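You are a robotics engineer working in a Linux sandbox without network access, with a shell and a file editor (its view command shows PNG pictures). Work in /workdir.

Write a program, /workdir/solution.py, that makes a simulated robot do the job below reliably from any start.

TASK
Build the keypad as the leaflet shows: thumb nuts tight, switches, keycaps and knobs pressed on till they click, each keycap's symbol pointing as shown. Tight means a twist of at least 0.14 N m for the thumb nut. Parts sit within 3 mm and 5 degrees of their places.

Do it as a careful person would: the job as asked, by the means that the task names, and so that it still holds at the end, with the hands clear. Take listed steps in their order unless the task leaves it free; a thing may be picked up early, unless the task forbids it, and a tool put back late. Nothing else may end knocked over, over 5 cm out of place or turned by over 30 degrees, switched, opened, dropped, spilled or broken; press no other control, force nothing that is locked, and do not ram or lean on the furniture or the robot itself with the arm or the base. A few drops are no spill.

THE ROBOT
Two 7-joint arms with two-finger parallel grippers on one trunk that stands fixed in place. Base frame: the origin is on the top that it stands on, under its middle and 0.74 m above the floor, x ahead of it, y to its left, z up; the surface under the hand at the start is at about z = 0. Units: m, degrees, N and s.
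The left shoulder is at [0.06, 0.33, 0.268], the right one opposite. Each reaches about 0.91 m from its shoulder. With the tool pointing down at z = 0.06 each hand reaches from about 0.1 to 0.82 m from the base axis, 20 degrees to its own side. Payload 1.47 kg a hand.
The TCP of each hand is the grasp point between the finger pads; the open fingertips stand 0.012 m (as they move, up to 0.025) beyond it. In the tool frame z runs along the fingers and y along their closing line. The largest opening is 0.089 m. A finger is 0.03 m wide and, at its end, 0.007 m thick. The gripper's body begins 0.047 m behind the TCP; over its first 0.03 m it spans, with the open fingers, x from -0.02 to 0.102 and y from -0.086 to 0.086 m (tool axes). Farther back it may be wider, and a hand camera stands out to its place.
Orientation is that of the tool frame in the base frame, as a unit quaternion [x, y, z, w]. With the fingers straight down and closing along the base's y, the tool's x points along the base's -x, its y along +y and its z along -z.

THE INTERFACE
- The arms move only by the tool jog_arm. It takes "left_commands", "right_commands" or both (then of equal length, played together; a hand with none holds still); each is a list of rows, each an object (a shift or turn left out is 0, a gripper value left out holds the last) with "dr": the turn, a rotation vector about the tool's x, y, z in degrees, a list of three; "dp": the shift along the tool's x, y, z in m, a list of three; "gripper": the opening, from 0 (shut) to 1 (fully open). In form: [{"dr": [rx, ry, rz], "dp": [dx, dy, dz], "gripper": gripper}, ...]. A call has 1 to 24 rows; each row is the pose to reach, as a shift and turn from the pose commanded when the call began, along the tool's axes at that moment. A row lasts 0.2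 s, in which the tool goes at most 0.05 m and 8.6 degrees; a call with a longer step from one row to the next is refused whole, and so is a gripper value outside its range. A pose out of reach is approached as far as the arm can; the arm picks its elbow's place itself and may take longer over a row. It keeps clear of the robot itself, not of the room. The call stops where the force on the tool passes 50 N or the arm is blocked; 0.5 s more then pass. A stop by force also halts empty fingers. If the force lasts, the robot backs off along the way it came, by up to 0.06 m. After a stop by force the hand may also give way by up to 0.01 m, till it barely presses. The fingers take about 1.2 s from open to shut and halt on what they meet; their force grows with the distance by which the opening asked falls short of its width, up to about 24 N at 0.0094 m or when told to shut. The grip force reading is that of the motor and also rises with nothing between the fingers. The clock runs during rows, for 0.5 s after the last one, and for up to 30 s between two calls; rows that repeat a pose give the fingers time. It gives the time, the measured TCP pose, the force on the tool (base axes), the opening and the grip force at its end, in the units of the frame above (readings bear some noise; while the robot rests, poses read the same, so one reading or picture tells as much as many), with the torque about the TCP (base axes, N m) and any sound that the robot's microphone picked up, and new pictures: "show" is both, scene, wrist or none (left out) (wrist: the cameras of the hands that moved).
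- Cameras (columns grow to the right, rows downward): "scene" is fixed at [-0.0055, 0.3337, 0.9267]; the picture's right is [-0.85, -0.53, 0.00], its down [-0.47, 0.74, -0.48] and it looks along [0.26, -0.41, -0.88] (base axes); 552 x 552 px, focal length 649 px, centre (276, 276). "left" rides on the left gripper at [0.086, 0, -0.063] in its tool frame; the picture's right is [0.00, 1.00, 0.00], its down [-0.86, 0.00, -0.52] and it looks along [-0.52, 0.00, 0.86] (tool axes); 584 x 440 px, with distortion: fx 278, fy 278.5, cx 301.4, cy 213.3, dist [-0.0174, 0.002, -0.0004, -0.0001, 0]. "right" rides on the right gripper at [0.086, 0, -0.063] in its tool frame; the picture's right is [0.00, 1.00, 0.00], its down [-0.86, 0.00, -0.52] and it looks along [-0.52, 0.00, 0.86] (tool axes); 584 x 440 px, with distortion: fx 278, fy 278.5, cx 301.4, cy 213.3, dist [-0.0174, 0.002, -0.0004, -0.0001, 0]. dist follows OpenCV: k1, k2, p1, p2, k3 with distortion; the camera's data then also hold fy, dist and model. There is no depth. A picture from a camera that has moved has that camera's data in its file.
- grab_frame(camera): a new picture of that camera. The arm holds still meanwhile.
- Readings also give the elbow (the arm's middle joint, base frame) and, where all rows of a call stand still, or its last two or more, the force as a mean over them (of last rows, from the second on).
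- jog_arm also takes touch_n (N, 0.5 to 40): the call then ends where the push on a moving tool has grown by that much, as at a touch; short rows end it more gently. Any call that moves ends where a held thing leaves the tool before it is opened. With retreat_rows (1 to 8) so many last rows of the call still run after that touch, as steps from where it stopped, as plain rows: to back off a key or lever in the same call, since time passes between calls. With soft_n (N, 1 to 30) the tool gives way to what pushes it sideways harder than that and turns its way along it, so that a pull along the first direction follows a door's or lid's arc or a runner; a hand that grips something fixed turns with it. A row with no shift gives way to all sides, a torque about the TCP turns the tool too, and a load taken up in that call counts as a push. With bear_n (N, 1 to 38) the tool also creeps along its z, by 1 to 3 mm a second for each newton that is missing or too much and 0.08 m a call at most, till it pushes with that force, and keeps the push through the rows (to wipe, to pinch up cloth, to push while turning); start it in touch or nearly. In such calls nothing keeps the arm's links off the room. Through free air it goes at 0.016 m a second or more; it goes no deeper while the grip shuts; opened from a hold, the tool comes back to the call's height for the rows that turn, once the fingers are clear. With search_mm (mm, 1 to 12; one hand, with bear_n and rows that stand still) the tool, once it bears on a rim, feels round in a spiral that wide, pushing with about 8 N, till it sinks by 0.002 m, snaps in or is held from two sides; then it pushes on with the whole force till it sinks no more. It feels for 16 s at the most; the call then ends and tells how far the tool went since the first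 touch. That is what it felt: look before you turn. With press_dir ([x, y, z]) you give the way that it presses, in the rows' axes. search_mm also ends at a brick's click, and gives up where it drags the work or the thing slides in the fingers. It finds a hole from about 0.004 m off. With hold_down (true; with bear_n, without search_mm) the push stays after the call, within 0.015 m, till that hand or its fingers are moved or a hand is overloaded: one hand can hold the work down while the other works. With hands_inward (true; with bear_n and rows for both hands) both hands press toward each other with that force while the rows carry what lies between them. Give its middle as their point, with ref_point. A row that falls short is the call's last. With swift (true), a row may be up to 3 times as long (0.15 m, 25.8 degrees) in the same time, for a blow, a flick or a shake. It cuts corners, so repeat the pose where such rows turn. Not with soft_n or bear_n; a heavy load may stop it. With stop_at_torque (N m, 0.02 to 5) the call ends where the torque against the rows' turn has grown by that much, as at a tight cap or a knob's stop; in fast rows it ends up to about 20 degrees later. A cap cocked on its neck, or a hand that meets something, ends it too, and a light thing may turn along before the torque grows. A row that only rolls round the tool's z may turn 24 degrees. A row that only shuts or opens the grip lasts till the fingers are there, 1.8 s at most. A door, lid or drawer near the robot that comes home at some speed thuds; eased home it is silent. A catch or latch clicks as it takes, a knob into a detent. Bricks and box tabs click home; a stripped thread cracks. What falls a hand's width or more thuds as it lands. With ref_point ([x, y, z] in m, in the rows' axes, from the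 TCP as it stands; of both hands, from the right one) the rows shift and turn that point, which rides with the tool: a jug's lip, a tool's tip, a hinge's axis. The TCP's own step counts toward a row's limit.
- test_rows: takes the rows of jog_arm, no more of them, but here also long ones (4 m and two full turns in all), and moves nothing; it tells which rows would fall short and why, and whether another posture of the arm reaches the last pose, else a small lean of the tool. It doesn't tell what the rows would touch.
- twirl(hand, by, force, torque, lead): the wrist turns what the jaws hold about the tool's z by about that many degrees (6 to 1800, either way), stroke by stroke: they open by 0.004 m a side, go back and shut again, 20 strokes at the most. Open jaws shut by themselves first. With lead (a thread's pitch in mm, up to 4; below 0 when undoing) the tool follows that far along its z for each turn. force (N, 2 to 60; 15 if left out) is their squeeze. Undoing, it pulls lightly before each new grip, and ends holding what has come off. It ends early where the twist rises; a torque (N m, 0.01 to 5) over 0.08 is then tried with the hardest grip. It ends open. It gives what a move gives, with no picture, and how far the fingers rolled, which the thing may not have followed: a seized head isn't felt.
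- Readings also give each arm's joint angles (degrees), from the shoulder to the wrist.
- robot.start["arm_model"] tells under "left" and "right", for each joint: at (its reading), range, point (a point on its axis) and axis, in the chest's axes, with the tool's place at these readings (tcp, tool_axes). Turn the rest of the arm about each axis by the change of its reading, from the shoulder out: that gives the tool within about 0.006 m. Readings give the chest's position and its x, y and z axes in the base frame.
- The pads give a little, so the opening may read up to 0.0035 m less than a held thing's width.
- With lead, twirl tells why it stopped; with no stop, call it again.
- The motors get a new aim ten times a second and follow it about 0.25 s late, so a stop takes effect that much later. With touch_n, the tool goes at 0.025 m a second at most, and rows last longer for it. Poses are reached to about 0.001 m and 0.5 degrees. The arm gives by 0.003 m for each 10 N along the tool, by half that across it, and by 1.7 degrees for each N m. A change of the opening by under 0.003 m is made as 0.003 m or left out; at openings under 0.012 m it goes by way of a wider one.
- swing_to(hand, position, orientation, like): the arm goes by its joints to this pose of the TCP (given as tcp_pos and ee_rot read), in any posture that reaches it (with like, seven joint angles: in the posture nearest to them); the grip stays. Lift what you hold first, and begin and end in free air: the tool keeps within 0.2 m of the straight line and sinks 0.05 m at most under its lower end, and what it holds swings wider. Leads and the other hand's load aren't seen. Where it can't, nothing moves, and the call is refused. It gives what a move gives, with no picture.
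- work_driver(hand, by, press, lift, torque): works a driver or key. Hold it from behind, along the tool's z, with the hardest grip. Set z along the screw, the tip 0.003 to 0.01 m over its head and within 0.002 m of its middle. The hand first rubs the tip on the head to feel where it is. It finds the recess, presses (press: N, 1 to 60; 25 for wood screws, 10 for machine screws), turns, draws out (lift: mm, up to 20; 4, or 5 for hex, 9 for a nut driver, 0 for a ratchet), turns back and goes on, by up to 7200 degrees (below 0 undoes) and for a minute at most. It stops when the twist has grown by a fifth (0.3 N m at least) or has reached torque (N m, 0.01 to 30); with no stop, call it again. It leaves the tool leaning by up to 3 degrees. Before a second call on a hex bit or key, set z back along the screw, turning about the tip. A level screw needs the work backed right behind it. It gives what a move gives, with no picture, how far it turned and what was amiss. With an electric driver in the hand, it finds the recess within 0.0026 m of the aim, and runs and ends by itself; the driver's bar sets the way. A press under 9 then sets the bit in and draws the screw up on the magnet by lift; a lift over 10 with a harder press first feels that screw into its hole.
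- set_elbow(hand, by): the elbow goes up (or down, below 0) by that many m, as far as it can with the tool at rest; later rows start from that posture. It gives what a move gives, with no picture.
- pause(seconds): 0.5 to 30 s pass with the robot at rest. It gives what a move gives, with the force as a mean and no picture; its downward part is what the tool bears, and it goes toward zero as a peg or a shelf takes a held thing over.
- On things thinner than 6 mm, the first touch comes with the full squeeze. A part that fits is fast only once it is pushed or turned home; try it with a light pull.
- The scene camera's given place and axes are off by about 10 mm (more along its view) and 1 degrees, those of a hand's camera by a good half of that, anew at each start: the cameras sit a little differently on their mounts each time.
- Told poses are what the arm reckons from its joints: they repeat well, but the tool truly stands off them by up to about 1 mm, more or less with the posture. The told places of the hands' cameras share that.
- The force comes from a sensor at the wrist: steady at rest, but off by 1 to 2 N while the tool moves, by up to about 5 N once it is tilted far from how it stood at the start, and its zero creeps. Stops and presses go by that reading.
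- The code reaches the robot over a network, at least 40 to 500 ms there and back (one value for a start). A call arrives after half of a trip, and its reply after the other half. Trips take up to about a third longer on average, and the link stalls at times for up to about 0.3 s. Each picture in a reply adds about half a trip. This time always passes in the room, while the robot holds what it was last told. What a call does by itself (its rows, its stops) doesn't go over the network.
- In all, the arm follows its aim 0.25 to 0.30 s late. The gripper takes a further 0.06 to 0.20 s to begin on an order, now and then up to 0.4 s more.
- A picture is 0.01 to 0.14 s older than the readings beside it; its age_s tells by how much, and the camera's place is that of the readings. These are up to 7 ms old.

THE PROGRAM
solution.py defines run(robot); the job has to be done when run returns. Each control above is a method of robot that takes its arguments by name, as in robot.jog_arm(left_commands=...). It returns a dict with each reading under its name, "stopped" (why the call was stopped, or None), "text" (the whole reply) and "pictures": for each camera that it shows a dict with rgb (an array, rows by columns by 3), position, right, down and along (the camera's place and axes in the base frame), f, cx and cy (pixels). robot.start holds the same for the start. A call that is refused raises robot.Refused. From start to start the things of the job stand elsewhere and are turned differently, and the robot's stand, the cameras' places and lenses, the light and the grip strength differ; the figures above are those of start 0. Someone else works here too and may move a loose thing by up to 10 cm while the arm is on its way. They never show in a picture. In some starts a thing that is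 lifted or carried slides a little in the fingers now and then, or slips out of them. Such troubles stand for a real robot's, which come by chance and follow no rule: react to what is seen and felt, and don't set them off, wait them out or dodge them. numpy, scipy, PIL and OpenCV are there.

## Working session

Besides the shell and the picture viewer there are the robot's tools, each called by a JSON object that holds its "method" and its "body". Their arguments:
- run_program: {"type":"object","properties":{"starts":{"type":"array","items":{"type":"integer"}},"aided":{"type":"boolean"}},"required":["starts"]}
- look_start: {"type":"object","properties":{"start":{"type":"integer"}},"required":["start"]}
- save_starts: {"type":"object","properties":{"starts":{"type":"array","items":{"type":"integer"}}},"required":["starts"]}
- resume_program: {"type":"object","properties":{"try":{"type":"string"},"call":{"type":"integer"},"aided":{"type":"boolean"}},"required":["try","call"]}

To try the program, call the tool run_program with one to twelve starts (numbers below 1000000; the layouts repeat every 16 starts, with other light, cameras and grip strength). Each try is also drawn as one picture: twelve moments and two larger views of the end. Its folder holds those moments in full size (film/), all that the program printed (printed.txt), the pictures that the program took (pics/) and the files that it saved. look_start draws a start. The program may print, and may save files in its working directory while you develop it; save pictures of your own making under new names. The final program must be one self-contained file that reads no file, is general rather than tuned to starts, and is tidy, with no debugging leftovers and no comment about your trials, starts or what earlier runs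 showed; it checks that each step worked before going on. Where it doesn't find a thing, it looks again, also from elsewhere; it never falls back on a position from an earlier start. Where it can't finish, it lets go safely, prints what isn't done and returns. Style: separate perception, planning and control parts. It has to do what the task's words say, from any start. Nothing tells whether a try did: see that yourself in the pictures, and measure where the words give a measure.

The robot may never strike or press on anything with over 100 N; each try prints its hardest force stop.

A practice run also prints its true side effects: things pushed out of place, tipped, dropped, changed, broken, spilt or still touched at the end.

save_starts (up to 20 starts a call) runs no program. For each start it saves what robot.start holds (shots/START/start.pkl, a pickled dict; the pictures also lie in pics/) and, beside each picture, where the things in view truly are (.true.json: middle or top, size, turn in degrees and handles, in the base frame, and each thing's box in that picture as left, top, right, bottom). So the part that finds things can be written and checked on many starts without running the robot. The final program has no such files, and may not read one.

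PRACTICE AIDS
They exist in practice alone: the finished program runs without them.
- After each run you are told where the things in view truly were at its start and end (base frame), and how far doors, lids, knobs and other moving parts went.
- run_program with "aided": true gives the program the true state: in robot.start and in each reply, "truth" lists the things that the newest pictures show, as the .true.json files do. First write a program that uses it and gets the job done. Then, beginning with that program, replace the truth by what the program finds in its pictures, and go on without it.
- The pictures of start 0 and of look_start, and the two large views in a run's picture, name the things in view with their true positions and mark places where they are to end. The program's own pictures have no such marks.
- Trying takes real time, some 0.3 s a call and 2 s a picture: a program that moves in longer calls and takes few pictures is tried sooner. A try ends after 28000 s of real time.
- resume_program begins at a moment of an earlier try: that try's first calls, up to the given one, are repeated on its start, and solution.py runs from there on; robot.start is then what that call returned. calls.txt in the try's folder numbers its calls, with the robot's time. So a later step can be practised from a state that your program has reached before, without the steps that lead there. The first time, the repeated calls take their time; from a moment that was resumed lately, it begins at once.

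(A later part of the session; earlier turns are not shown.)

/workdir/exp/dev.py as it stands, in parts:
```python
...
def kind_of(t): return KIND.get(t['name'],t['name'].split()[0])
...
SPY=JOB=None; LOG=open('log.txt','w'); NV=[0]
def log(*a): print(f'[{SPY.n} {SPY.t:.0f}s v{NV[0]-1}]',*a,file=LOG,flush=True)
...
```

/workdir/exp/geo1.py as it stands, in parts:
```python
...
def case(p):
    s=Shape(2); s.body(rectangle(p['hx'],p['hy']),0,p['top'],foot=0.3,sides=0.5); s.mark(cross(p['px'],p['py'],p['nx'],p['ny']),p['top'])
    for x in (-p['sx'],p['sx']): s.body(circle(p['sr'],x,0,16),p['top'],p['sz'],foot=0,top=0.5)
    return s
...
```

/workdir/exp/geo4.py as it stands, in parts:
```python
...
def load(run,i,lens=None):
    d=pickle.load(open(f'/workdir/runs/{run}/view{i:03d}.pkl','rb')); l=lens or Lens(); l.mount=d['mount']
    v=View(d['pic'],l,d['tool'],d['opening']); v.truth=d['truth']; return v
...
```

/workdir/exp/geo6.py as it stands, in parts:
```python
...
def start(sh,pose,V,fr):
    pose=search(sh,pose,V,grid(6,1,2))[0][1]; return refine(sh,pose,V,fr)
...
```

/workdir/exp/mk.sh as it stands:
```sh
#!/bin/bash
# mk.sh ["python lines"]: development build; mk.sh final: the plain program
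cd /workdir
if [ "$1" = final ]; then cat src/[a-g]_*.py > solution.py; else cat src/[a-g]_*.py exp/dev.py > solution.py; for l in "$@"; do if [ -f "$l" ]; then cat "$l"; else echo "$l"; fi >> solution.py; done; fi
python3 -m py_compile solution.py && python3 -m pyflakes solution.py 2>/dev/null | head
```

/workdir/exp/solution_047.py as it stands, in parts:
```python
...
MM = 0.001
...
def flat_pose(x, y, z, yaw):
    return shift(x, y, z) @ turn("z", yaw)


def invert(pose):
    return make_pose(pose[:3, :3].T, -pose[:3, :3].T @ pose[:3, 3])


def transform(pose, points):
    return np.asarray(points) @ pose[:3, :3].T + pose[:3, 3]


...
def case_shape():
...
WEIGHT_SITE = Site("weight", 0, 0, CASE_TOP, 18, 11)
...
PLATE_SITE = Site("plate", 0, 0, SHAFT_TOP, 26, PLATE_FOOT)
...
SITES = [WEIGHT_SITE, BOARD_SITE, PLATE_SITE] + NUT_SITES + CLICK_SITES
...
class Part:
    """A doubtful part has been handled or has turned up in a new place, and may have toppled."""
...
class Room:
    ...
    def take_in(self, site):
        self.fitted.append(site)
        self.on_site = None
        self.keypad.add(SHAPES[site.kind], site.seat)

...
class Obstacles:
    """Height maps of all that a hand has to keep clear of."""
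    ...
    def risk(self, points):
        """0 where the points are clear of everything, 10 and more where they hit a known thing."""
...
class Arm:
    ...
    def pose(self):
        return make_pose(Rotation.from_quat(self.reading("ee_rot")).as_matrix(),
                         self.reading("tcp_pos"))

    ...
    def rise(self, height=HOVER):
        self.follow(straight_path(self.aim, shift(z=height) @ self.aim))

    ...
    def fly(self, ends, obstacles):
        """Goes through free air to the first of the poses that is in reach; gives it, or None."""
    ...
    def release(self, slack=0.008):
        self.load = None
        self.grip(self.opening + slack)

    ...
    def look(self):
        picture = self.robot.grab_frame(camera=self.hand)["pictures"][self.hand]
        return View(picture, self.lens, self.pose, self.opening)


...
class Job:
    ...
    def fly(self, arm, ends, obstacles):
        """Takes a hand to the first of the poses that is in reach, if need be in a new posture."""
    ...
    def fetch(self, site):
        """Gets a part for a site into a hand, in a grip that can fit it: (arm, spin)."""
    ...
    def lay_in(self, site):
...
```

View /workdir/runs/048_start5/pics/000_scene.png

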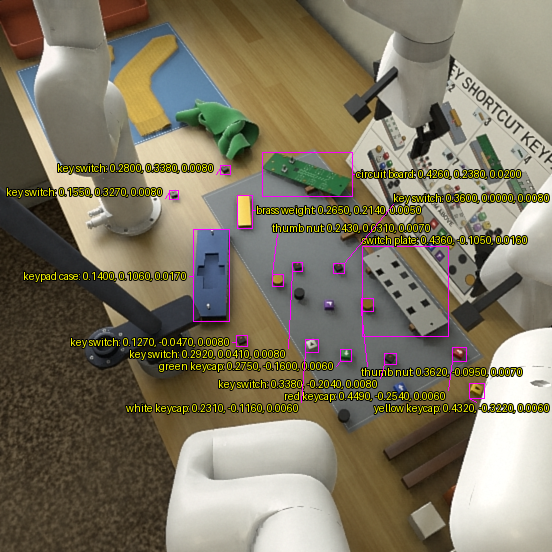

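View /workdir/v/ends.png

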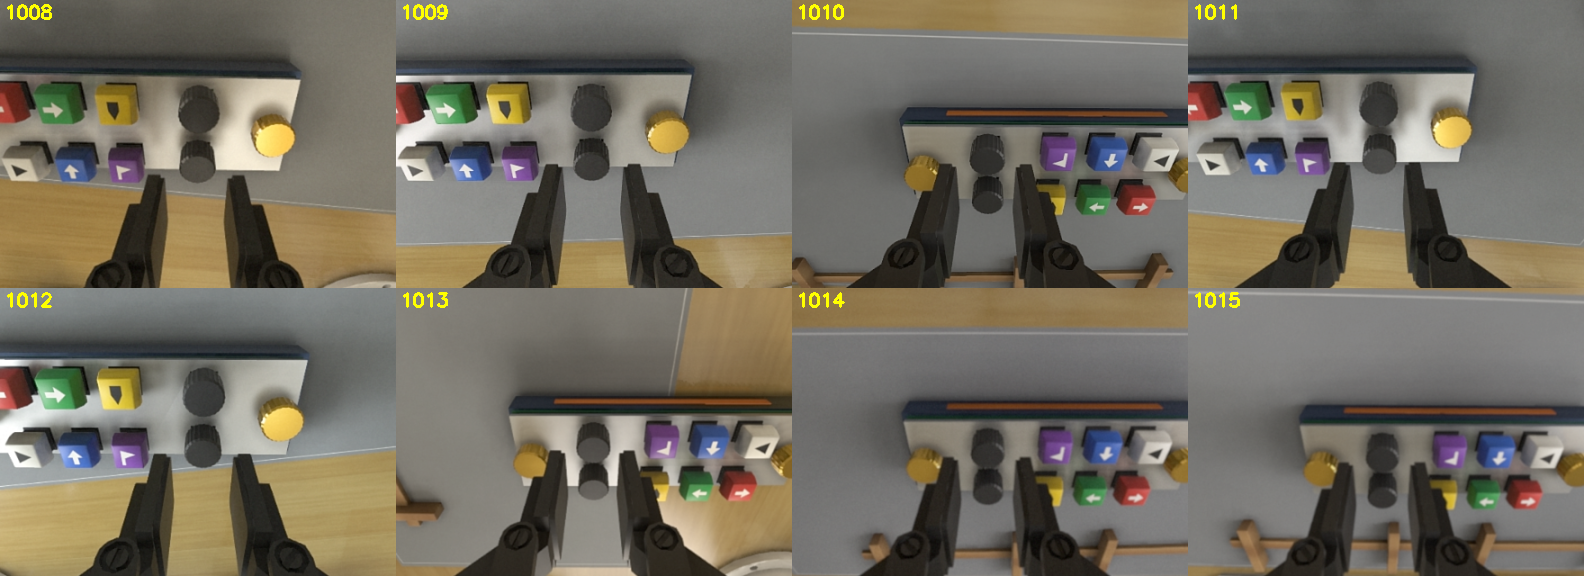

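{"method": "run_program", "body": {"starts": [1000,1001,1002,1003,1004,1005,1006,1007], "aided": false}}

```text
start 1000: the program ran to its end; ended at 1295 s after 772 calls; force stops 0; side effects: none; picture: runs/049_start1000/film.png
truly, at the start (base frame, m): keypad case middle [0.252, -0.016, 0.017], turned -96.0 degrees; brass weight middle [0.203, 0.194, 0.005], turned -82.0 degrees; circuit board middle [0.435, -0.078, 0.027], turned -90.0 degrees; switch plate middle [0.435, -0.154, 0.016], turned -90.0 degrees; thumb nut middle [0.426, -0.285, 0.007], turned 24.0 degrees; thumb nut middle [0.363, -0.265, 0.007], turned -94.0 degrees; key switch middle [0.27, -0.167, 0.008], turned 120.0 degrees; key switch middle [0.4, 0.197, 0.008], turned -76.0 degrees; key switch middle [0.361, 0.211, 0.008], turned -135.0 degrees; key switch middle [0.183, -0.096, 0.008], turned 25.0 degrees; key switch middle [0.251, 0.304, 0.008], turned -80.0 degrees; key switch middle [0.145, -0.07, 0.008], turned 79.0 degrees; red keycap middle [0.324, -0.183, 0.006], turned -104.0 degrees; green keycap middle [0.275, -0.316, 0.006], turned -119.0 degrees; yellow keycap middle [0.256, -0.228, 0.006], turned -159.0 degrees; white keycap middle [0.113, -0.236, 0.006], turned 153.0 degrees
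truly, at the end (base frame, m): keypad case middle [0.253, -0.018, 0.017], turned -96.0 degrees; circuit board middle [0.253, -0.017, 0.029], turned -96.0 degrees; switch plate middle [0.252, -0.018, 0.025], turned -96.0 degrees; thumb nut middle [0.244, -0.102, 0.033], turned 20.0 degrees; thumb nut middle [0.262, 0.065, 0.033], turned 105.0 degrees; key switch middle [0.273, 0.004, 0.029], turned 84.0 degrees; key switch middle [0.237, 0.008, 0.029], turned -96.0 degrees; key switch middle [0.24, 0.036, 0.029], turned 174.0 degrees; key switch middle [0.276, 0.032, 0.029], turned -6.0 degrees; key switch middle [0.27, -0.024, 0.029], turned 84.0 degrees; red keycap middle [0.276, 0.032, 0.039], turned -96.0 degrees; green keycap middle [0.273, 0.004, 0.039], turned -96.0 degrees; yellow keycap middle [0.27, -0.024, 0.039], turned -97.0 degrees; white keycap middle [0.24, 0.036, 0.039], turned -96.0 degrees; blue keycap middle [0.237, 0.008, 0.039], turned -96.0 degrees; purple keycap middle [0.234, -0.02, 0.039], turned -96.0 degrees
Trying again, as no plate is in sight.
Trying again, as the fingers didn't close on the thumb nut.
The keypad is built.

start 1001: the program ran to its end; ended at 1210 s after 724 calls; force stops 0; side effects: none; picture: runs/049_start1001/film.png
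truly, at the start (base frame, m): keypad case middle [0.284, 0.161, 0.017], turned -96.0 degrees; brass weight middle [0.307, 0.379, 0.005], turned -99.0 degrees; circuit board middle [0.426, 0.347, 0.022], turned 88.0 degrees; switch plate middle [0.428, 0.029, 0.016], turned -90.0 degrees; thumb nut middle [0.2, 0.052, 0.007], turned 162.0 degrees; thumb nut middle [0.361, 0.157, 0.007], turned -49.0 degrees; key switch middle [0.216, 0.33, 0.008], turned -109.0 degrees; key switch middle [0.308, 0.304, 0.008], turned -176.0 degrees; key switch middle [0.356, 0.377, 0.008], turned 123.0 degrees; key switch middle [0.203, 0.387, 0.008], turned -97.0 degrees; red keycap middle [0.133, 0.001, 0.006], turned 103.0 degrees; green keycap middle [0.205, 0.118, 0.006], turned -37.0 degrees; yellow keycap middle [0.289, -0.004, 0.006], turned 167.0 degrees; white keycap middle [0.332, -0.122, 0.006], turned -82.0 degrees; blue keycap middle [0.491, 0.169, 0.006], turned -75.0 degrees; purple keycap middle [0.332, -0.047, 0.006], turned 93.0 degrees
truly, at the end (base frame, m): keypad case middle [0.282, 0.163, 0.017], turned -96.0 degrees; circuit board middle [0.283, 0.163, 0.029], turned -96.0 degrees; switch plate middle [0.282, 0.164, 0.025], turned -95.0 degrees; thumb nut middle [0.29, 0.247, 0.033], turned 131.0 degrees; thumb nut middle [0.274, 0.079, 0.033], turned -75.0 degrees; key switch middle [0.266, 0.189, 0.029], turned -95.0 degrees; key switch middle [0.264, 0.161, 0.029], turned 85.0 degrees; key switch middle [0.269, 0.217, 0.029], turned -5.0 degrees; key switch middle [0.302, 0.186, 0.029], turned 175.0 degrees; key switch middle [0.305, 0.214, 0.029], turned 85.0 degrees; key switch middle [0.299, 0.158, 0.029], turned 174.0 degrees; red keycap middle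 [0.305, 0.214, 0.039], turned -96.0 degrees; green keycap middle [0.302, 0.186, 0.039], turned -95.0 degrees; yellow keycap middle [0.299, 0.158, 0.039], turned -95.0 degrees; white keycap middle [0.269, 0.217, 0.039], turned -96.0 degrees; blue keycap middle [0.266, 0.189, 0.039], turned -96.0 degrees
The keypad is built.

start 1002: the program ran to its end; ended at 1256 s after 932 calls; force stops 0; side effects: none; picture: runs/049_start1002/film.png
truly, at the start (base frame, m): keypad case middle [0.304, -0.13, 0.017], turned -89.0 degrees; brass weight middle [0.341, 0.097, 0.005], turned 5.0 degrees; circuit board middle [0.161, 0.061, 0.01], turned -126.0 degrees; switch plate middle [0.435, -0.205, 0.016], turned -90.0 degrees; thumb nut middle [0.219, -0.315, 0.007], turned -77.0 degrees; thumb nut middle [0.197, -0.083, 0.007], turned -127.0 degrees; key switch middle [0.306, -0.304, 0.008], turned -48.0 degrees; key switch middle [0.374, -0.072, 0.008], turned -44.0 degrees; key switch middle [0.264, 0.062, 0.008], turned -88.0 degrees; key switch middle [0.29, 0.018, 0.008], turned -114.0 degrees; key switch middle [0.104, 0.198, 0.008], turned 161.0 degrees; key switch middle [0.267, 0.152, 0.008], turned 1.0 degrees; red keycap middle [0.433, -0.404, 0.006], turned 35.0 degrees; green keycap middle [0.145, -0.195, 0.006], turned 129.0 degrees; yellow keycap middle [0.358, -0.34, 0.006], turned -61.0 degrees; blue keycap middle [0.107, -0.061, 0.006], turned 154.0 degrees
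truly, at the end (base frame, m): keypad case middle [0.298, -0.129, 0.017], turned -89.0 degrees; circuit board middle [0.298, -0.129, 0.03], turned -89.0 degrees; switch plate middle [0.263, -0.13, 0.02], turned -85.0 degrees; thumb nut middle [0.219, -0.315, 0.007], turned -77.0 degrees; thumb nut middle [0.197, -0.083, 0.007], turned -127.0 degrees; key switch middle [0.306, -0.304, 0.008], turned -48.0 degrees; key switch middle [0.374, -0.072, 0.008], turned -44.0 degrees; key switch middle [0.264, 0.062, 0.008], turned -88.0 degrees; key switch middle [0.29, 0.018, 0.008], turned -114.0 degrees; key switch middle [0.104, 0.198, 0.008], turned 161.0 degrees; key switch middle [0.267, 0.152, 0.008], turned 1.0 degrees; red keycap middle [0.433, -0.404, 0.006], turned 35.0 degrees; green keycap middle [0.145, -0.195, 0.006], turned 129.0 degrees; yellow keycap middle [0.358, -0.34, 0.006], turned -61.0 degrees; white keycap middle [0.199, -0.406, 0.006], turned 21.0 degrees; blue keycap middle [0.107, -0.061, 0.006], turned 154.0 degrees
Trying again, as the plate slipped out of the fingers.
Trying again, as the plate isn't where it was.
Trying again, as the plate isn't where it was.
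Trying again, as the plate isn't where it was.
Trying again, as the plate isn't in its place.
Trying again, as the plate isn't where it was.
Trying again, as the plate isn't in its place.
Trying again, as the fingers didn't close on the plate.
Trying again, as something is in the way of the fingers at the plate.
Trying again, as the plate isn't in its place.
Not done: the plate, a look at what the large parts hid, a thumb nut, a thumb nut, tightening the thumb nuts, a switch, a switch, a switch, a switch, a switch, a switch, a red keycap, a green keycap, a yellow keycap, a white keycap, a blue keycap, a purple keycap, a knob, a knob

start 1003: the program ran to its end; ended at 1652 s after 909 calls; force stops 0; side effects: none; picture: runs/049_start1003/film.png
truly, at the start (base frame, m): keypad case middle [0.315, -0.074, 0.017], turned -89.0 degrees; brass weight middle [0.379, 0.177, 0.005], turned -90.0 degrees; circuit board middle [0.385, 0.201, 0.019], turned -7.0 degrees; switch plate middle [0.435, -0.155, 0.016], turned -90.0 degrees; thumb nut middle [0.427, -0.294, 0.007], turned 57.0 degrees; thumb nut middle [0.23, -0.213, 0.007], turned 17.0 degrees; key switch middle [0.368, 0.089, 0.008], turned -14.0 degrees; key switch middle [0.249, 0.247, 0.008], turned 84.0 degrees; key switch middle [0.212, 0.224, 0.008], turned 177.0 degrees; key switch middle [0.321, -0.199, 0.008], turned 107.0 degrees; key switch middle [0.104, -0.02, 0.008], turned -54.0 degrees; key switch middle [0.31, 0.099, 0.008], turned 5.0 degrees; red keycap middle [0.36, -0.299, 0.006], turned 38.0 degrees; green keycap middle [0.163, -0.314, 0.006], turned 155.0 degrees; yellow keycap middle [0.495, -0.06, 0.006], turned 101.0 degrees; white keycap middle [0.088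, -0.231, 0.006], turned 147.0 degrees
truly, at the end (base frame, m): keypad case middle [0.314, -0.075, 0.017], turned -90.0 degrees; circuit board middle [0.314, -0.075, 0.029], turned -90.0 degrees; switch plate middle [0.314, -0.075, 0.025], turned -90.0 degrees; thumb nut middle [0.315, 0.009, 0.033], turned 28.0 degrees; thumb nut middle [0.314, -0.159, 0.033], turned -8.0 degrees; key switch middle [0.296, -0.051, 0.029], turned 0.0 degrees; key switch middle [0.296, -0.079, 0.029], turned 180.0 degrees; key switch middle [0.332, -0.051, 0.029], turned 90.0 degrees; key switch middle [0.332, -0.079, 0.029], turned 0.0 degrees; red keycap middle [0.332, -0.023, 0.039], turned -90.0 degrees; green keycap middle [0.332, -0.051, 0.039], turned -90.0 degrees; yellow keycap middle [0.332, -0.079, 0.039], turned -90.0 degrees; white keycap middle [0.296, -0.023, 0.039], turned -90.0 degrees; blue keycap middle [0.296, -0.051, 0.039], turned -90.0 degrees; purple keycap middle [0.296, -0.079, 0.039], turned -90.0 degrees; dial knob middle [0.298, -0.119, 0.036], turned -125.0 degrees
Trying again, as the switch doesn't find its way in.
The keypad is built.

start 1004: the program ran to its end; ended at 1653 s after 929 calls; force stops 0; side effects: none; picture: runs/049_start1004/film.png
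truly, at the start (base frame, m): keypad case middle [0.305, -0.033, 0.017], turned -94.0 degrees; brass weight middle [0.4, 0.24, 0.005], turned 74.0 degrees; circuit board middle [0.18, 0.19, 0.01], turned -122.0 degrees; switch plate middle [0.448, -0.151, 0.016], turned -89.0 degrees; thumb nut middle [0.382, -0.341, 0.007], turned 148.0 degrees; thumb nut middle [0.228, -0.113, 0.007], turned -83.0 degrees; key switch middle [0.289, 0.121, 0.008], turned 163.0 degrees; key switch middle [0.384, 0.048, 0.008], turned 137.0 degrees; key switch middle [0.373, -0.102, 0.008], turned 38.0 degrees; key switch middle [0.22, -0.002, 0.008], turned 179.0 degrees; key switch middle [0.36, 0.119, 0.008], turned -138.0 degrees; red keycap middle [0.234, -0.353, 0.006], turned -2.0 degrees; green keycap middle [0.229, -0.295, 0.006], turned -16.0 degrees; yellow keycap middle [0.277, -0.266, 0.006], turned -169.0 degrees; white keycap middle [0.191, -0.036, 0.006], turned -2.0 degrees; blue keycap middle [0.351, -0.199, 0.006], turned 11.0 degrees
truly, at the end (base frame, m): keypad case middle [0.301, -0.031, 0.017], turned -92.0 degrees; circuit board middle [0.302, -0.031, 0.029], turned -92.0 degrees; switch plate middle [0.301, -0.031, 0.025], turned -92.0 degrees; thumb nut middle [0.299, -0.115, 0.033], turned -25.0 degrees; thumb nut middle [0.304, 0.053, 0.033], turned -137.0 degrees; key switch middle [0.319, -0.035, 0.029], turned -2.0 degrees; key switch middle [0.285, 0.022, 0.029], turned 88.0 degrees; key switch middle [0.321, 0.021, 0.029], turned 178.0 degrees; key switch middle [0.283, -0.034, 0.029], turned 178.0 degrees; red keycap middle [0.321, 0.021, 0.039], turned -92.0 degrees; green keycap middle [0.32, -0.007, 0.039], turned -92.0 degrees; yellow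 keycap middle [0.319, -0.035, 0.039], turned -92.0 degrees; white keycap middle [0.285, 0.022, 0.039], turned -92.0 degrees; blue keycap middle [0.284, -0.006, 0.039], turned -92.0 degrees; purple keycap middle [0.283, -0.034, 0.039], turned -92.0 degrees; dial knob middle [0.284, -0.075, 0.036], turned 53.0 degrees
Trying again, as the board slipped out of the fingers.
Trying again, as the thumb nut isn't in its place.
Trying again, as something is in the way of the fingers at the red keycap.
The keypad is built.

start 1005: the program ran to its end; ended at 1566 s after 991 calls; force stops 0; side effects: none; picture: runs/049_start1005/film.png
truly, at the start (base frame, m): keypad case middle [0.245, 0.01, 0.017], turned -90.0 degrees; brass weight middle [0.098, 0.111, 0.005], turned -47.0 degrees; circuit board middle [0.336, 0.095, 0.018], turned 69.0 degrees; switch plate middle [0.386, -0.106, 0.016], turned -90.0 degrees; thumb nut middle [0.282, -0.138, 0.007], turned -29.0 degrees; thumb nut middle [0.157, -0.094, 0.007], turned -163.0 degrees; key switch middle [0.008, 0.089, 0.008], turned -106.0 degrees; key switch middle [0.103, -0.047, 0.008], turned -128.0 degrees; key switch middle [0.265, 0.203, 0.008], turned 69.0 degrees; key switch middle [0.15, 0.182, 0.008], turned -117.0 degrees; key switch middle [0.174, 0.126, 0.008], turned 130.0 degrees; red keycap middle [0.164, 0.055, 0.006], turned -165.0 degrees; green keycap middle [0.122, -0.265, 0.006], turned 29.0 degrees; white keycap middle [0.47, -0.23, 0.006], turned 26.0 degrees; blue keycap middle [0.263, 0.15, 0.006], turned 55.0 degrees; purple keycap middle [0.266, -0.185, 0.006], turned 25.0 degrees
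truly, at the end (base frame, m): keypad case middle [0.243, 0.012, 0.017], turned -90.0 degrees; circuit board middle [0.243, 0.011, 0.029], turned -91.0 degrees; switch plate middle [0.243, 0.012, 0.025], turned -90.0 degrees; thumb nut middle [0.242, -0.072, 0.033], turned -61.0 degrees; thumb nut middle [0.243, 0.096, 0.033], turned 135.0 degrees; key switch middle [0.225, 0.064, 0.029], turned -90.0 degrees; key switch middle [0.261, 0.063, 0.029], turned 180.0 degrees; key switch middle [0.261, 0.035, 0.029], turned 89.0 degrees; key switch middle [0.225, 0.008, 0.029], turned -1.0 degrees; key switch middle [0.225, 0.036, 0.029], turned -90.0 degrees; key switch middle [0.261, 0.007, 0.029], turned 179.0 degrees; red keycap middle [0.261, 0.063, 0.039], turned -91.0 degrees; green keycap middle [0.261, 0.035, 0.039], turned -90.0 degrees; yellow keycap middle [0.261, 0.007, 0.039], turned -91.0 degrees; white keycap middle [0.225, 0.064, 0.039], turned -90.0 degrees; blue keycap middle [0.225, 0.036, 0.039], turned -91.0 degrees
Trying again, as the switch isn't where it was.
Trying again, as no green keycap is in sight.
Trying again, as the purple keycap slipped out of the fingers.
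The keypad is built.

start 1006: the program ran to its end; ended at 1183 s after 722 calls; force stops 0; side effects: none; picture: runs/049_start1006/film.png
truly, at the start (base frame, m): keypad case middle [0.245, -0.037, 0.017], turned -91.0 degrees; brass weight middle [0.003, 0.092, 0.005], turned -146.0 degrees; circuit board middle [0.356, 0.092, 0.014], turned -11.0 degrees; switch plate middle [0.38, -0.116, 0.016], turned -101.0 degrees; thumb nut middle [0.262, 0.175, 0.007], turned 117.0 degrees; thumb nut middle [0.17, -0.066, 0.007], turned -151.0 degrees; key switch middle [0.171, 0.011, 0.008], turned -163.0 degrees; key switch middle [0.129, -0.061, 0.008], turned 132.0 degrees; key switch middle [0.15, 0.083, 0.008], turned -82.0 degrees; key switch middle [0.301, 0.342, 0.008], turned 132.0 degrees; key switch middle [0.105, 0.106, 0.008], turned 64.0 degrees; key switch middle [0.218, 0.139, 0.008], turned -79.0 degrees; red keycap middle [0.174, -0.185, 0.006], turned -10.0 degrees; green keycap middle [0.158, -0.287, 0.006], turned -174.0 degrees; yellow keycap middle [0.073, -0.049, 0.006], turned -126.0 degrees; white keycap middle [0.316, -0.127, 0.006], turned -165.0 degrees
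truly, at the end (base frame, m): keypad case middle [0.244, -0.037, 0.017], turned -91.0 degrees; circuit board middle [0.244, -0.037, 0.029], turned -91.0 degrees; switch plate middle [0.244, -0.037, 0.025], turned -91.0 degrees; thumb nut middle [0.246, 0.047, 0.033], turned 30.0 degrees; thumb nut middle [0.242, -0.121, 0.033], turned -179.0 degrees; key switch middle [0.263, 0.014, 0.029], turned 179.0 degrees; key switch middle [0.262, -0.014, 0.029], turned 89.0 degrees; key switch middle [0.262, -0.042, 0.029], turned -92.0 degrees; key switch middle [0.226, -0.041, 0.029], turned 88.0 degrees; key switch middle [0.226, -0.013, 0.029], turned 88.0 degrees; key switch middle [0.227, 0.015, 0.029], turned -91.0 degrees; red keycap middle [0.263, 0.014, 0.039], turned -92.0 degrees; green keycap middle [0.262, -0.014, 0.039], turned -92.0 degrees; yellow keycap middle [0.262, -0.042, 0.039], turned -91.0 degrees; white keycap middle [0.227, 0.015, 0.039], turned -92.0 degrees; blue keycap middle [0.226, -0.013, 0.039], turned -91.0 degrees
The keypad is built.

start 1007: the program ran to its end; ended at 1315 s after 761 calls; force stops 0; side effects: none; picture: runs/049_start1007/film.png
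truly, at the start (base frame, m): keypad case middle [0.295, 0.06, 0.017], turned -90.0 degrees; brass weight middle [0.295, 0.214, 0.005], turned -88.0 degrees; circuit board middle [0.415, -0.165, 0.018], turned -47.0 degrees; switch plate middle [0.452, -0.036, 0.016], turned -92.0 degrees; thumb nut middle [0.247, -0.123, 0.007], turned -59.0 degrees; thumb nut middle [0.374, 0.12, 0.007], turned -174.0 degrees; key switch middle [0.431, 0.375, 0.008], turned -113.0 degrees; key switch middle [0.377, 0.034, 0.008], turned 178.0 degrees; key switch middle [0.203, 0.109, 0.008], turned 21.0 degrees; key switch middle [0.119, 0.133, 0.008], turned -43.0 degrees; key switch middle [0.201, 0.318, 0.008], turned 11.0 degrees; key switch middle [0.146, 0.264, 0.008], turned -77.0 degrees; red keycap middle [0.238, 0.164, 0.006], turned 11.0 degrees; green keycap middle [0.266, -0.233, 0.006], turned 103.0 degrees; yellow keycap middle [0.302, -0.179, 0.006], turned 48.0 degrees; white keycap middle [0.162, -0.16, 0.006], turned -88.0 degrees
truly, at the end (base frame, m): keypad case middle [0.294, 0.062, 0.017], turned -91.0 degrees; circuit board middle [0.294, 0.062, 0.029], turned -91.0 degrees; switch plate middle [0.294, 0.062, 0.025], turned -91.0 degrees; thumb nut middle [0.293, -0.022, 0.033], turned -120.0 degrees; thumb nut middle [0.295, 0.146, 0.033], turned 128.0 degrees; key switch middle [0.312, 0.086, 0.029], turned 179.0 degrees; key switch middle [0.313, 0.114, 0.029], turned 179.0 degrees; key switch middle [0.312, 0.058, 0.029], turned -1.0 degrees; key switch middle [0.277, 0.114, 0.029], turned -90.0 degrees; key switch middle [0.276, 0.086, 0.029], turned -1.0 degrees; key switch middle [0.276, 0.058, 0.029], turned -91.0 degrees; red keycap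 middle [0.313, 0.114, 0.039], turned -90.0 degrees; green keycap middle [0.312, 0.086, 0.039], turned -91.0 degrees; yellow keycap middle [0.312, 0.058, 0.039], turned -91.0 degrees; white keycap middle [0.277, 0.114, 0.039], turned -91.0 degrees; blue keycap middle [0.276, 0.086, 0.039], turned -91.0 degrees
Trying again, as the weight isn't where it was.
The keypad is built.
```

View /workdir/runs/049_start1002/film.png

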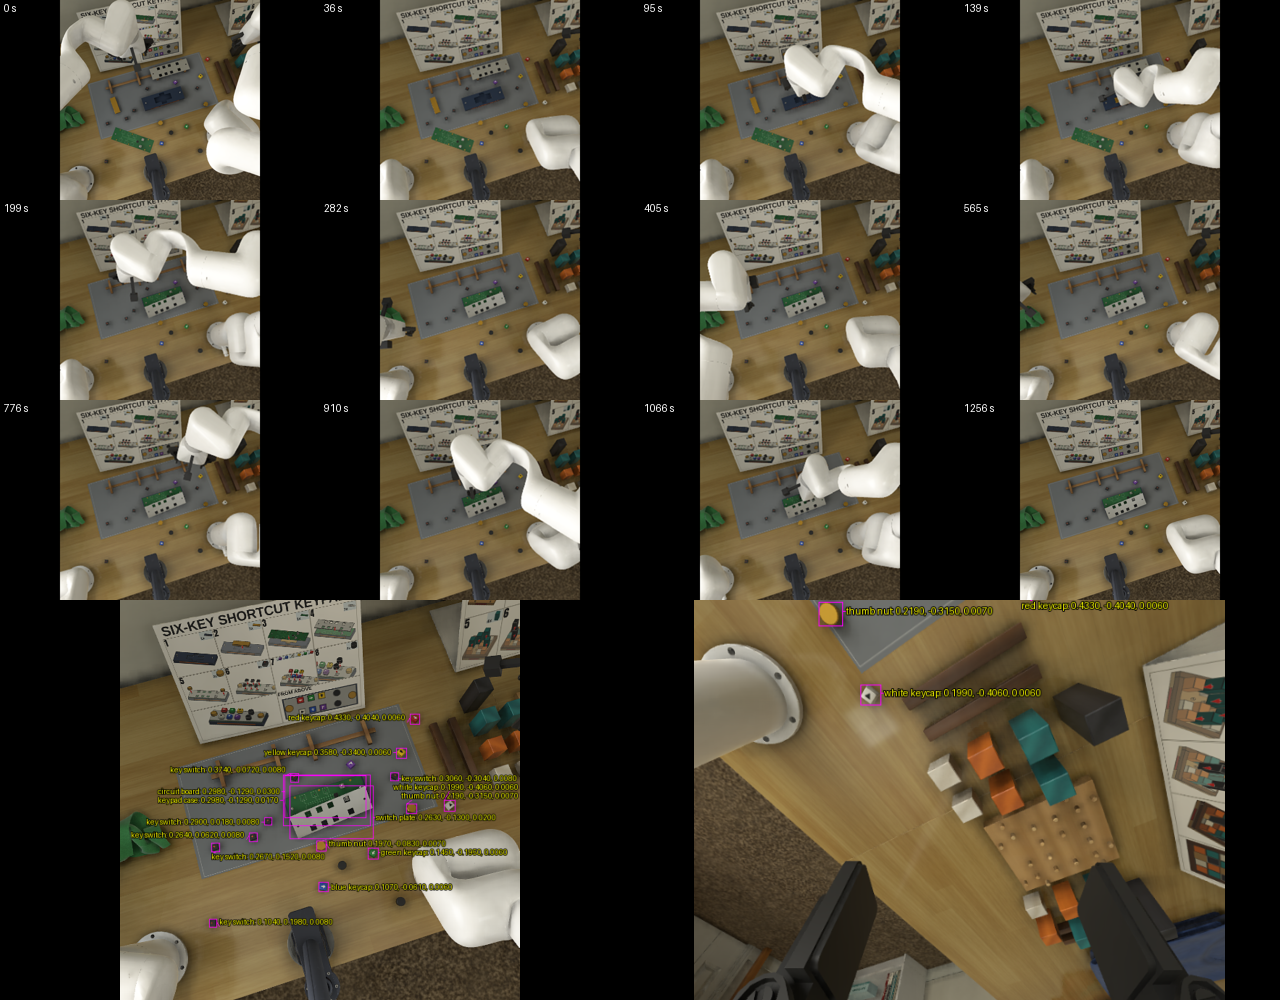

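```bash
cd /workdir; head -5 runs/049_start1002/calls.txt | cut -c1-300; wc -l runs/049_start1002/calls.txt; grep -n -i "left the tool\|slip\|thud" runs/049_start1002/calls.txt | cut -c1-250 | head
```

```text
1 0.4 s test_rows
2 5.9 s jog_arm
3 8.0 s jog_arm
4 8.1 s test_rows
5 11.4 s jog_arm
932 runs/049_start1002/calls.txt
```

```bash
cd /workdir; ls exp/*.py | tr '\n' ' '; for f in exp/x_drop*.py; do echo "--- $f"; cat $f; done; exp/mk.sh ATTEMPTS=4 LAST=3
```

```text
exp/base.py exp/cal.py exp/col.py exp/dev.py exp/e1.py exp/e2.py exp/e3.py exp/e38.py exp/e38b.py exp/e4.py exp/e40.py exp/e50.py exp/e51.py exp/e52.py exp/e53.py exp/e70.py exp/e71.py exp/e72.py exp/e73.py exp/e74.py exp/e80.py exp/e81.py exp/e82.py exp/ed.py exp/ends.py exp/feel.py exp/fitcore.py exp/geo1.py exp/geo2.py exp/geo3.py exp/geo4.py exp/geo5.py exp/geo6.py exp/inh.py exp/lib.py exp/m1.py exp/m10.py exp/m2.py exp/m3.py exp/m30.py exp/m31.py exp/m32.py exp/m4.py exp/m5.py exp/m6.py exp/m7.py exp/m8.py exp/m9.py exp/mont.py exp/ortho.py exp/prep.py exp/press.py exp/show.py exp/solution_047.py exp/sv.py exp/t1.py exp/t10.py exp/t11.py exp/t2.py exp/t3.py exp/t38.py exp/t39.py exp/t4.py exp/t40.py exp/t41.py exp/t42.py exp/t43.py exp/t44.py exp/t45.py exp/t46.py exp/t47.py exp/t48.py exp/t48b.py exp/t48c.py exp/t5.py exp/t6.py exp/t60.py exp/t61.py exp/t62.py exp/t63.py exp/t64.py exp/t65.py exp/t66.py exp/t67.py exp/t7.py exp/t71.py exp/t72.py exp/t73.py exp/t74.py exp/t75.py exp/t8.py exp/t80.py exp/t9.py exp/vw.py exp/x_drop.py exp/x_elbow.py exp/x_flip.py exp/x_near.py exp/x_other.py exp/x_own.py exp/x_own2.py exp/x_press.py exp/x_probe.py exp/x_rake.py --- exp/x_drop.py
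def drop_parts(job):
    def step(_):
        rng=np.random.default_rng(int(abs(job.arms['left'].pose[0,3])*1e5)); room=job.room; done=[]
        for kind in ('nut','knob','switch','red','white','nut','knob','switch','blue','switch'):
            parts=[p for p in room.loose if p.kind==kind and p not in done and not room.lying_on(p)]
            try:
                part,grasp=job.choose(parts,None)
                if not job.take(part,grasp): 
                    part,grasp=job.choose([part],None); assert job.take(part,grasp)
                arm=job.arms[grasp.hand]; ob=Obstacles(room,part)
                above=arm.fly([shift(z=0.045)@p for p in resting_places(arm.load,arm.hand,arm.aim,room)[:8]],ob)
                for pitch in (rng.uniform(35,62),30,15,0):
                    m=above@arm.load.held@part.shape.middle
                    t=shift(*m[:3,3])@turn('z',heading(above))@turn('y',pitch)@turn('z',-heading(above))@shift(*-m[:3,3])@above
                    if arm.reaches(straight_path(arm.aim,t)): break
                arm.move(t); arm.release(0.02); log('DROPPED',kind,'pitch %.0f'%pitch,pp(m)[:3]); arm.move(above); arm.rise(0.04)
                part.pose=flat_pose(*m[:2,3],0,0); room.loose.append(part); done.append(part)
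                area=np.float32(np.linalg.norm(MAP_POINTS-m[:2,3],axis=-1)<0.035)*0.02; room.clutter=np.maximum(room.clutter,area)
            except Setback: job.free_hands()
        job.survey()
    def close_views(_):
        T={}
        for v in job.views:
            for t in pickle.load(open(f'view{v.index:03d}.pkl','rb'))['truth']:
                if kind_of(t) in SMALL and t.get('tilt',0)>10: T[tuple(t['centre'])]=t
        for t in T.values():
            log('TOPPLED',kind_of(t),t['centre'],t['yaw'],t['tilt'])
    job.steps=lambda:[('drop',step,None),('views',close_views,None)]
EXPERIMENT=drop_parts
```

{"method": "run_program", "body": {"starts": [1002,1013], "aided": true}}

```text
start 1002: the program ran to its end; ended at 196 s after 133 calls; force stops 0; side effects: none; picture: runs/050_start1002/film.png
truly, at the start (base frame, m): keypad case middle [0.304, -0.13, 0.017], turned -89.0 degrees; brass weight middle [0.341, 0.097, 0.005], turned 5.0 degrees; circuit board middle [0.161, 0.061, 0.01], turned -126.0 degrees; switch plate middle [0.435, -0.205, 0.016], turned -90.0 degrees; thumb nut middle [0.219, -0.315, 0.007], turned -77.0 degrees; thumb nut middle [0.197, -0.083, 0.007], turned -127.0 degrees; key switch middle [0.306, -0.304, 0.008], turned -48.0 degrees; key switch middle [0.374, -0.072, 0.008], turned -44.0 degrees; key switch middle [0.264, 0.062, 0.008], turned -88.0 degrees; key switch middle [0.29, 0.018, 0.008], turned -114.0 degrees; key switch middle [0.104, 0.198, 0.008], turned 161.0 degrees; key switch middle [0.267, 0.152, 0.008], turned 1.0 degrees; red keycap middle [0.433, -0.404, 0.006], turned 35.0 degrees; green keycap middle [0.145, -0.195, 0.006], turned 129.0 degrees; yellow keycap middle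 [0.358, -0.34, 0.006], turned -61.0 degrees; blue keycap middle [0.107, -0.061, 0.006], turned 154.0 degrees
truly, at the end (base frame, m): keypad case middle [0.304, -0.13, 0.017], turned -89.0 degrees; brass weight middle [0.305, -0.13, 0.015], turned -89.0 degrees; circuit board middle [0.305, -0.13, 0.03], turned -89.0 degrees; switch plate middle [0.305, -0.13, 0.025], turned -89.0 degrees; thumb nut middle [0.219, -0.315, 0.007], turned -77.0 degrees; thumb nut middle [0.197, -0.083, 0.007], turned -127.0 degrees; key switch middle [0.306, -0.304, 0.008], turned -48.0 degrees; key switch middle [0.374, -0.072, 0.008], turned -44.0 degrees; key switch middle [0.264, 0.062, 0.008], turned -88.0 degrees; key switch middle [0.29, 0.018, 0.008], turned -114.0 degrees; key switch middle [0.104, 0.198, 0.008], turned 161.0 degrees; key switch middle [0.267, 0.152, 0.008], turned 1.0 degrees; red keycap middle [0.433, -0.404, 0.006], turned 35.0 degrees; green keycap middle [0.145, -0.195, 0.006], turned 129.0 degrees; yellow keycap middle [0.358, -0.34, 0.006], turned -61.0 degrees; white keycap middle [0.199, -0.406, 0.006], turned 21.0 degrees
The keypad is built.

start 1013: the program ran to its end; ended at 304 s after 202 calls; force stops 0; side effects: none; picture: runs/050_start1013/film.png
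truly, at the start (base frame, m): keypad case middle [0.14, 0.106, 0.017], turned 63.0 degrees; brass weight middle [0.265, 0.214, 0.005], turned -115.0 degrees; circuit board middle [0.426, 0.238, 0.02], turned 120.0 degrees; switch plate middle [0.436, -0.105, 0.016], turned -90.0 degrees; thumb nut middle [0.362, -0.095, 0.007], turned 59.0 degrees; thumb nut middle [0.243, 0.031, 0.007], turned -14.0 degrees; key switch middle [0.155, 0.327, 0.008], turned -94.0 degrees; key switch middle [0.36, 0.0, 0.008], turned 89.0 degrees; key switch middle [0.127, -0.047, 0.008], turned 89.0 degrees; key switch middle [0.338, -0.204, 0.008], turned -65.0 degrees; key switch middle [0.28, 0.338, 0.008], turned 5.0 degrees; key switch middle [0.292, 0.041, 0.008], turned -13.0 degrees; red keycap middle [0.449, -0.254, 0.006], turned 115.0 degrees; green keycap middle [0.275, -0.16, 0.006], turned -128.0 degrees; yellow keycap middle [0.432, -0.322, 0.006], turned 28.0 degrees; white keycap middle [0.231, -0.116, 0.006], turned 84.0 degrees
truly, at the end (base frame, m): keypad case middle [0.216, 0.109, 0.017], turned 0.0 degrees; circuit board middle [0.216, 0.108, 0.03], turned 0.0 degrees; switch plate middle [0.217, 0.109, 0.025], turned 0.0 degrees; thumb nut middle [0.362, -0.095, 0.007], turned 59.0 degrees; thumb nut middle [0.243, 0.031, 0.007], turned -14.0 degrees; key switch middle [0.155, 0.327, 0.008], turned -94.0 degrees; key switch middle [0.36, 0.0, 0.008], turned 89.0 degrees; key switch middle [0.127, -0.047, 0.008], turned 89.0 degrees; key switch middle [0.338, -0.204, 0.008], turned -65.0 degrees; key switch middle [0.28, 0.338, 0.008], turned 5.0 degrees; key switch middle [0.292, 0.041, 0.008], turned -13.0 degrees; red keycap middle [0.449, -0.254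, 0.006], turned 115.0 degrees; green keycap middle [0.275, -0.16, 0.006], turned -128.0 degrees; yellow keycap middle [0.432, -0.322, 0.006], turned 28.0 degrees; white keycap middle [0.231, -0.116, 0.006], turned 84.0 degrees; blue keycap middle [0.321, -0.258, 0.006], turned -5.0 degrees
The keypad is built.
```

```bash
cd /workdir
cat > exp/x_fall.py <<'EOF'
def _fall(job):
    room=job.room; seed=int(abs(SPY.start['left_tcp_pos'][0])*1e4); rng=np.random.default_rng(seed+int(time.time())%100000)
    site=FALL_SITE(seed)
    def drop(site):
        if room.on_site is not None:
            job.lay_in(site); log('WAS ON SITE'); room.fitted.pop(); room.keypad=case_shape(); F,room.fitted=room.fitted,[]
            for s in F: room.take_in(s)
            room.loose.append(Part(site.kind,room.case.pose@site.seat))
        arm,spin=job.fetch(site); log('RECOVERED',site.kind)
        for _ in range(20):
            if rng.random()<0.55: x,y,z,yaw=rng.uniform(-10,10),rng.choice((-1,1))*rng.uniform(20,52),site.rim+15,rng.uniform(-4,4)
            else: x,y,z,yaw=rng.uniform(-110,110),rng.uniform(-80,80),rng.uniform(54,85),rng.uniform(-35,35)
            if site is WEIGHT_SITE: x,y,z,yaw=rng.uniform(-90,90),rng.uniform(-45,45),rng.uniform(40,70),rng.uniform(-60,60)
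            t=room.case.pose@flat_pose(x*MM,y*MM,z*MM,yaw+spin)@invert(arm.load.held)
            if Obstacles(room).risk(transform(t,arm.outline))<3 and arm.fly([t],Obstacles(room)) is not None: break
        arm.release(0.02); arm.rise(0.03); arm.look()
        log('DROPPED',site.kind,np.array([x,y,z,yaw]).round(),[(transform(invert(room.case.pose),t['centre'])*1e3,t['yaw'],t.get('tilt')) for t in SPY.truth if kind_of(t)==site.kind])
        job.stale=True
    steps=list(job.steps())[:1+SITES.index(site)]
    job.steps=lambda:steps+[('drop',drop,site)]*FALLS+[('last',job.lay_in,site)]
FALLS=5; FALL_SITE=lambda seed:PLATE_SITE
EXPERIMENT=_fall
EOF
exp/mk.sh ATTEMPTS=3 exp/x_fall.py "FALL_SITE=lambda seed:(PLATE_SITE,PLATE_SITE,BOARD_SITE)[seed%3]"
```

```text
(no output)
```

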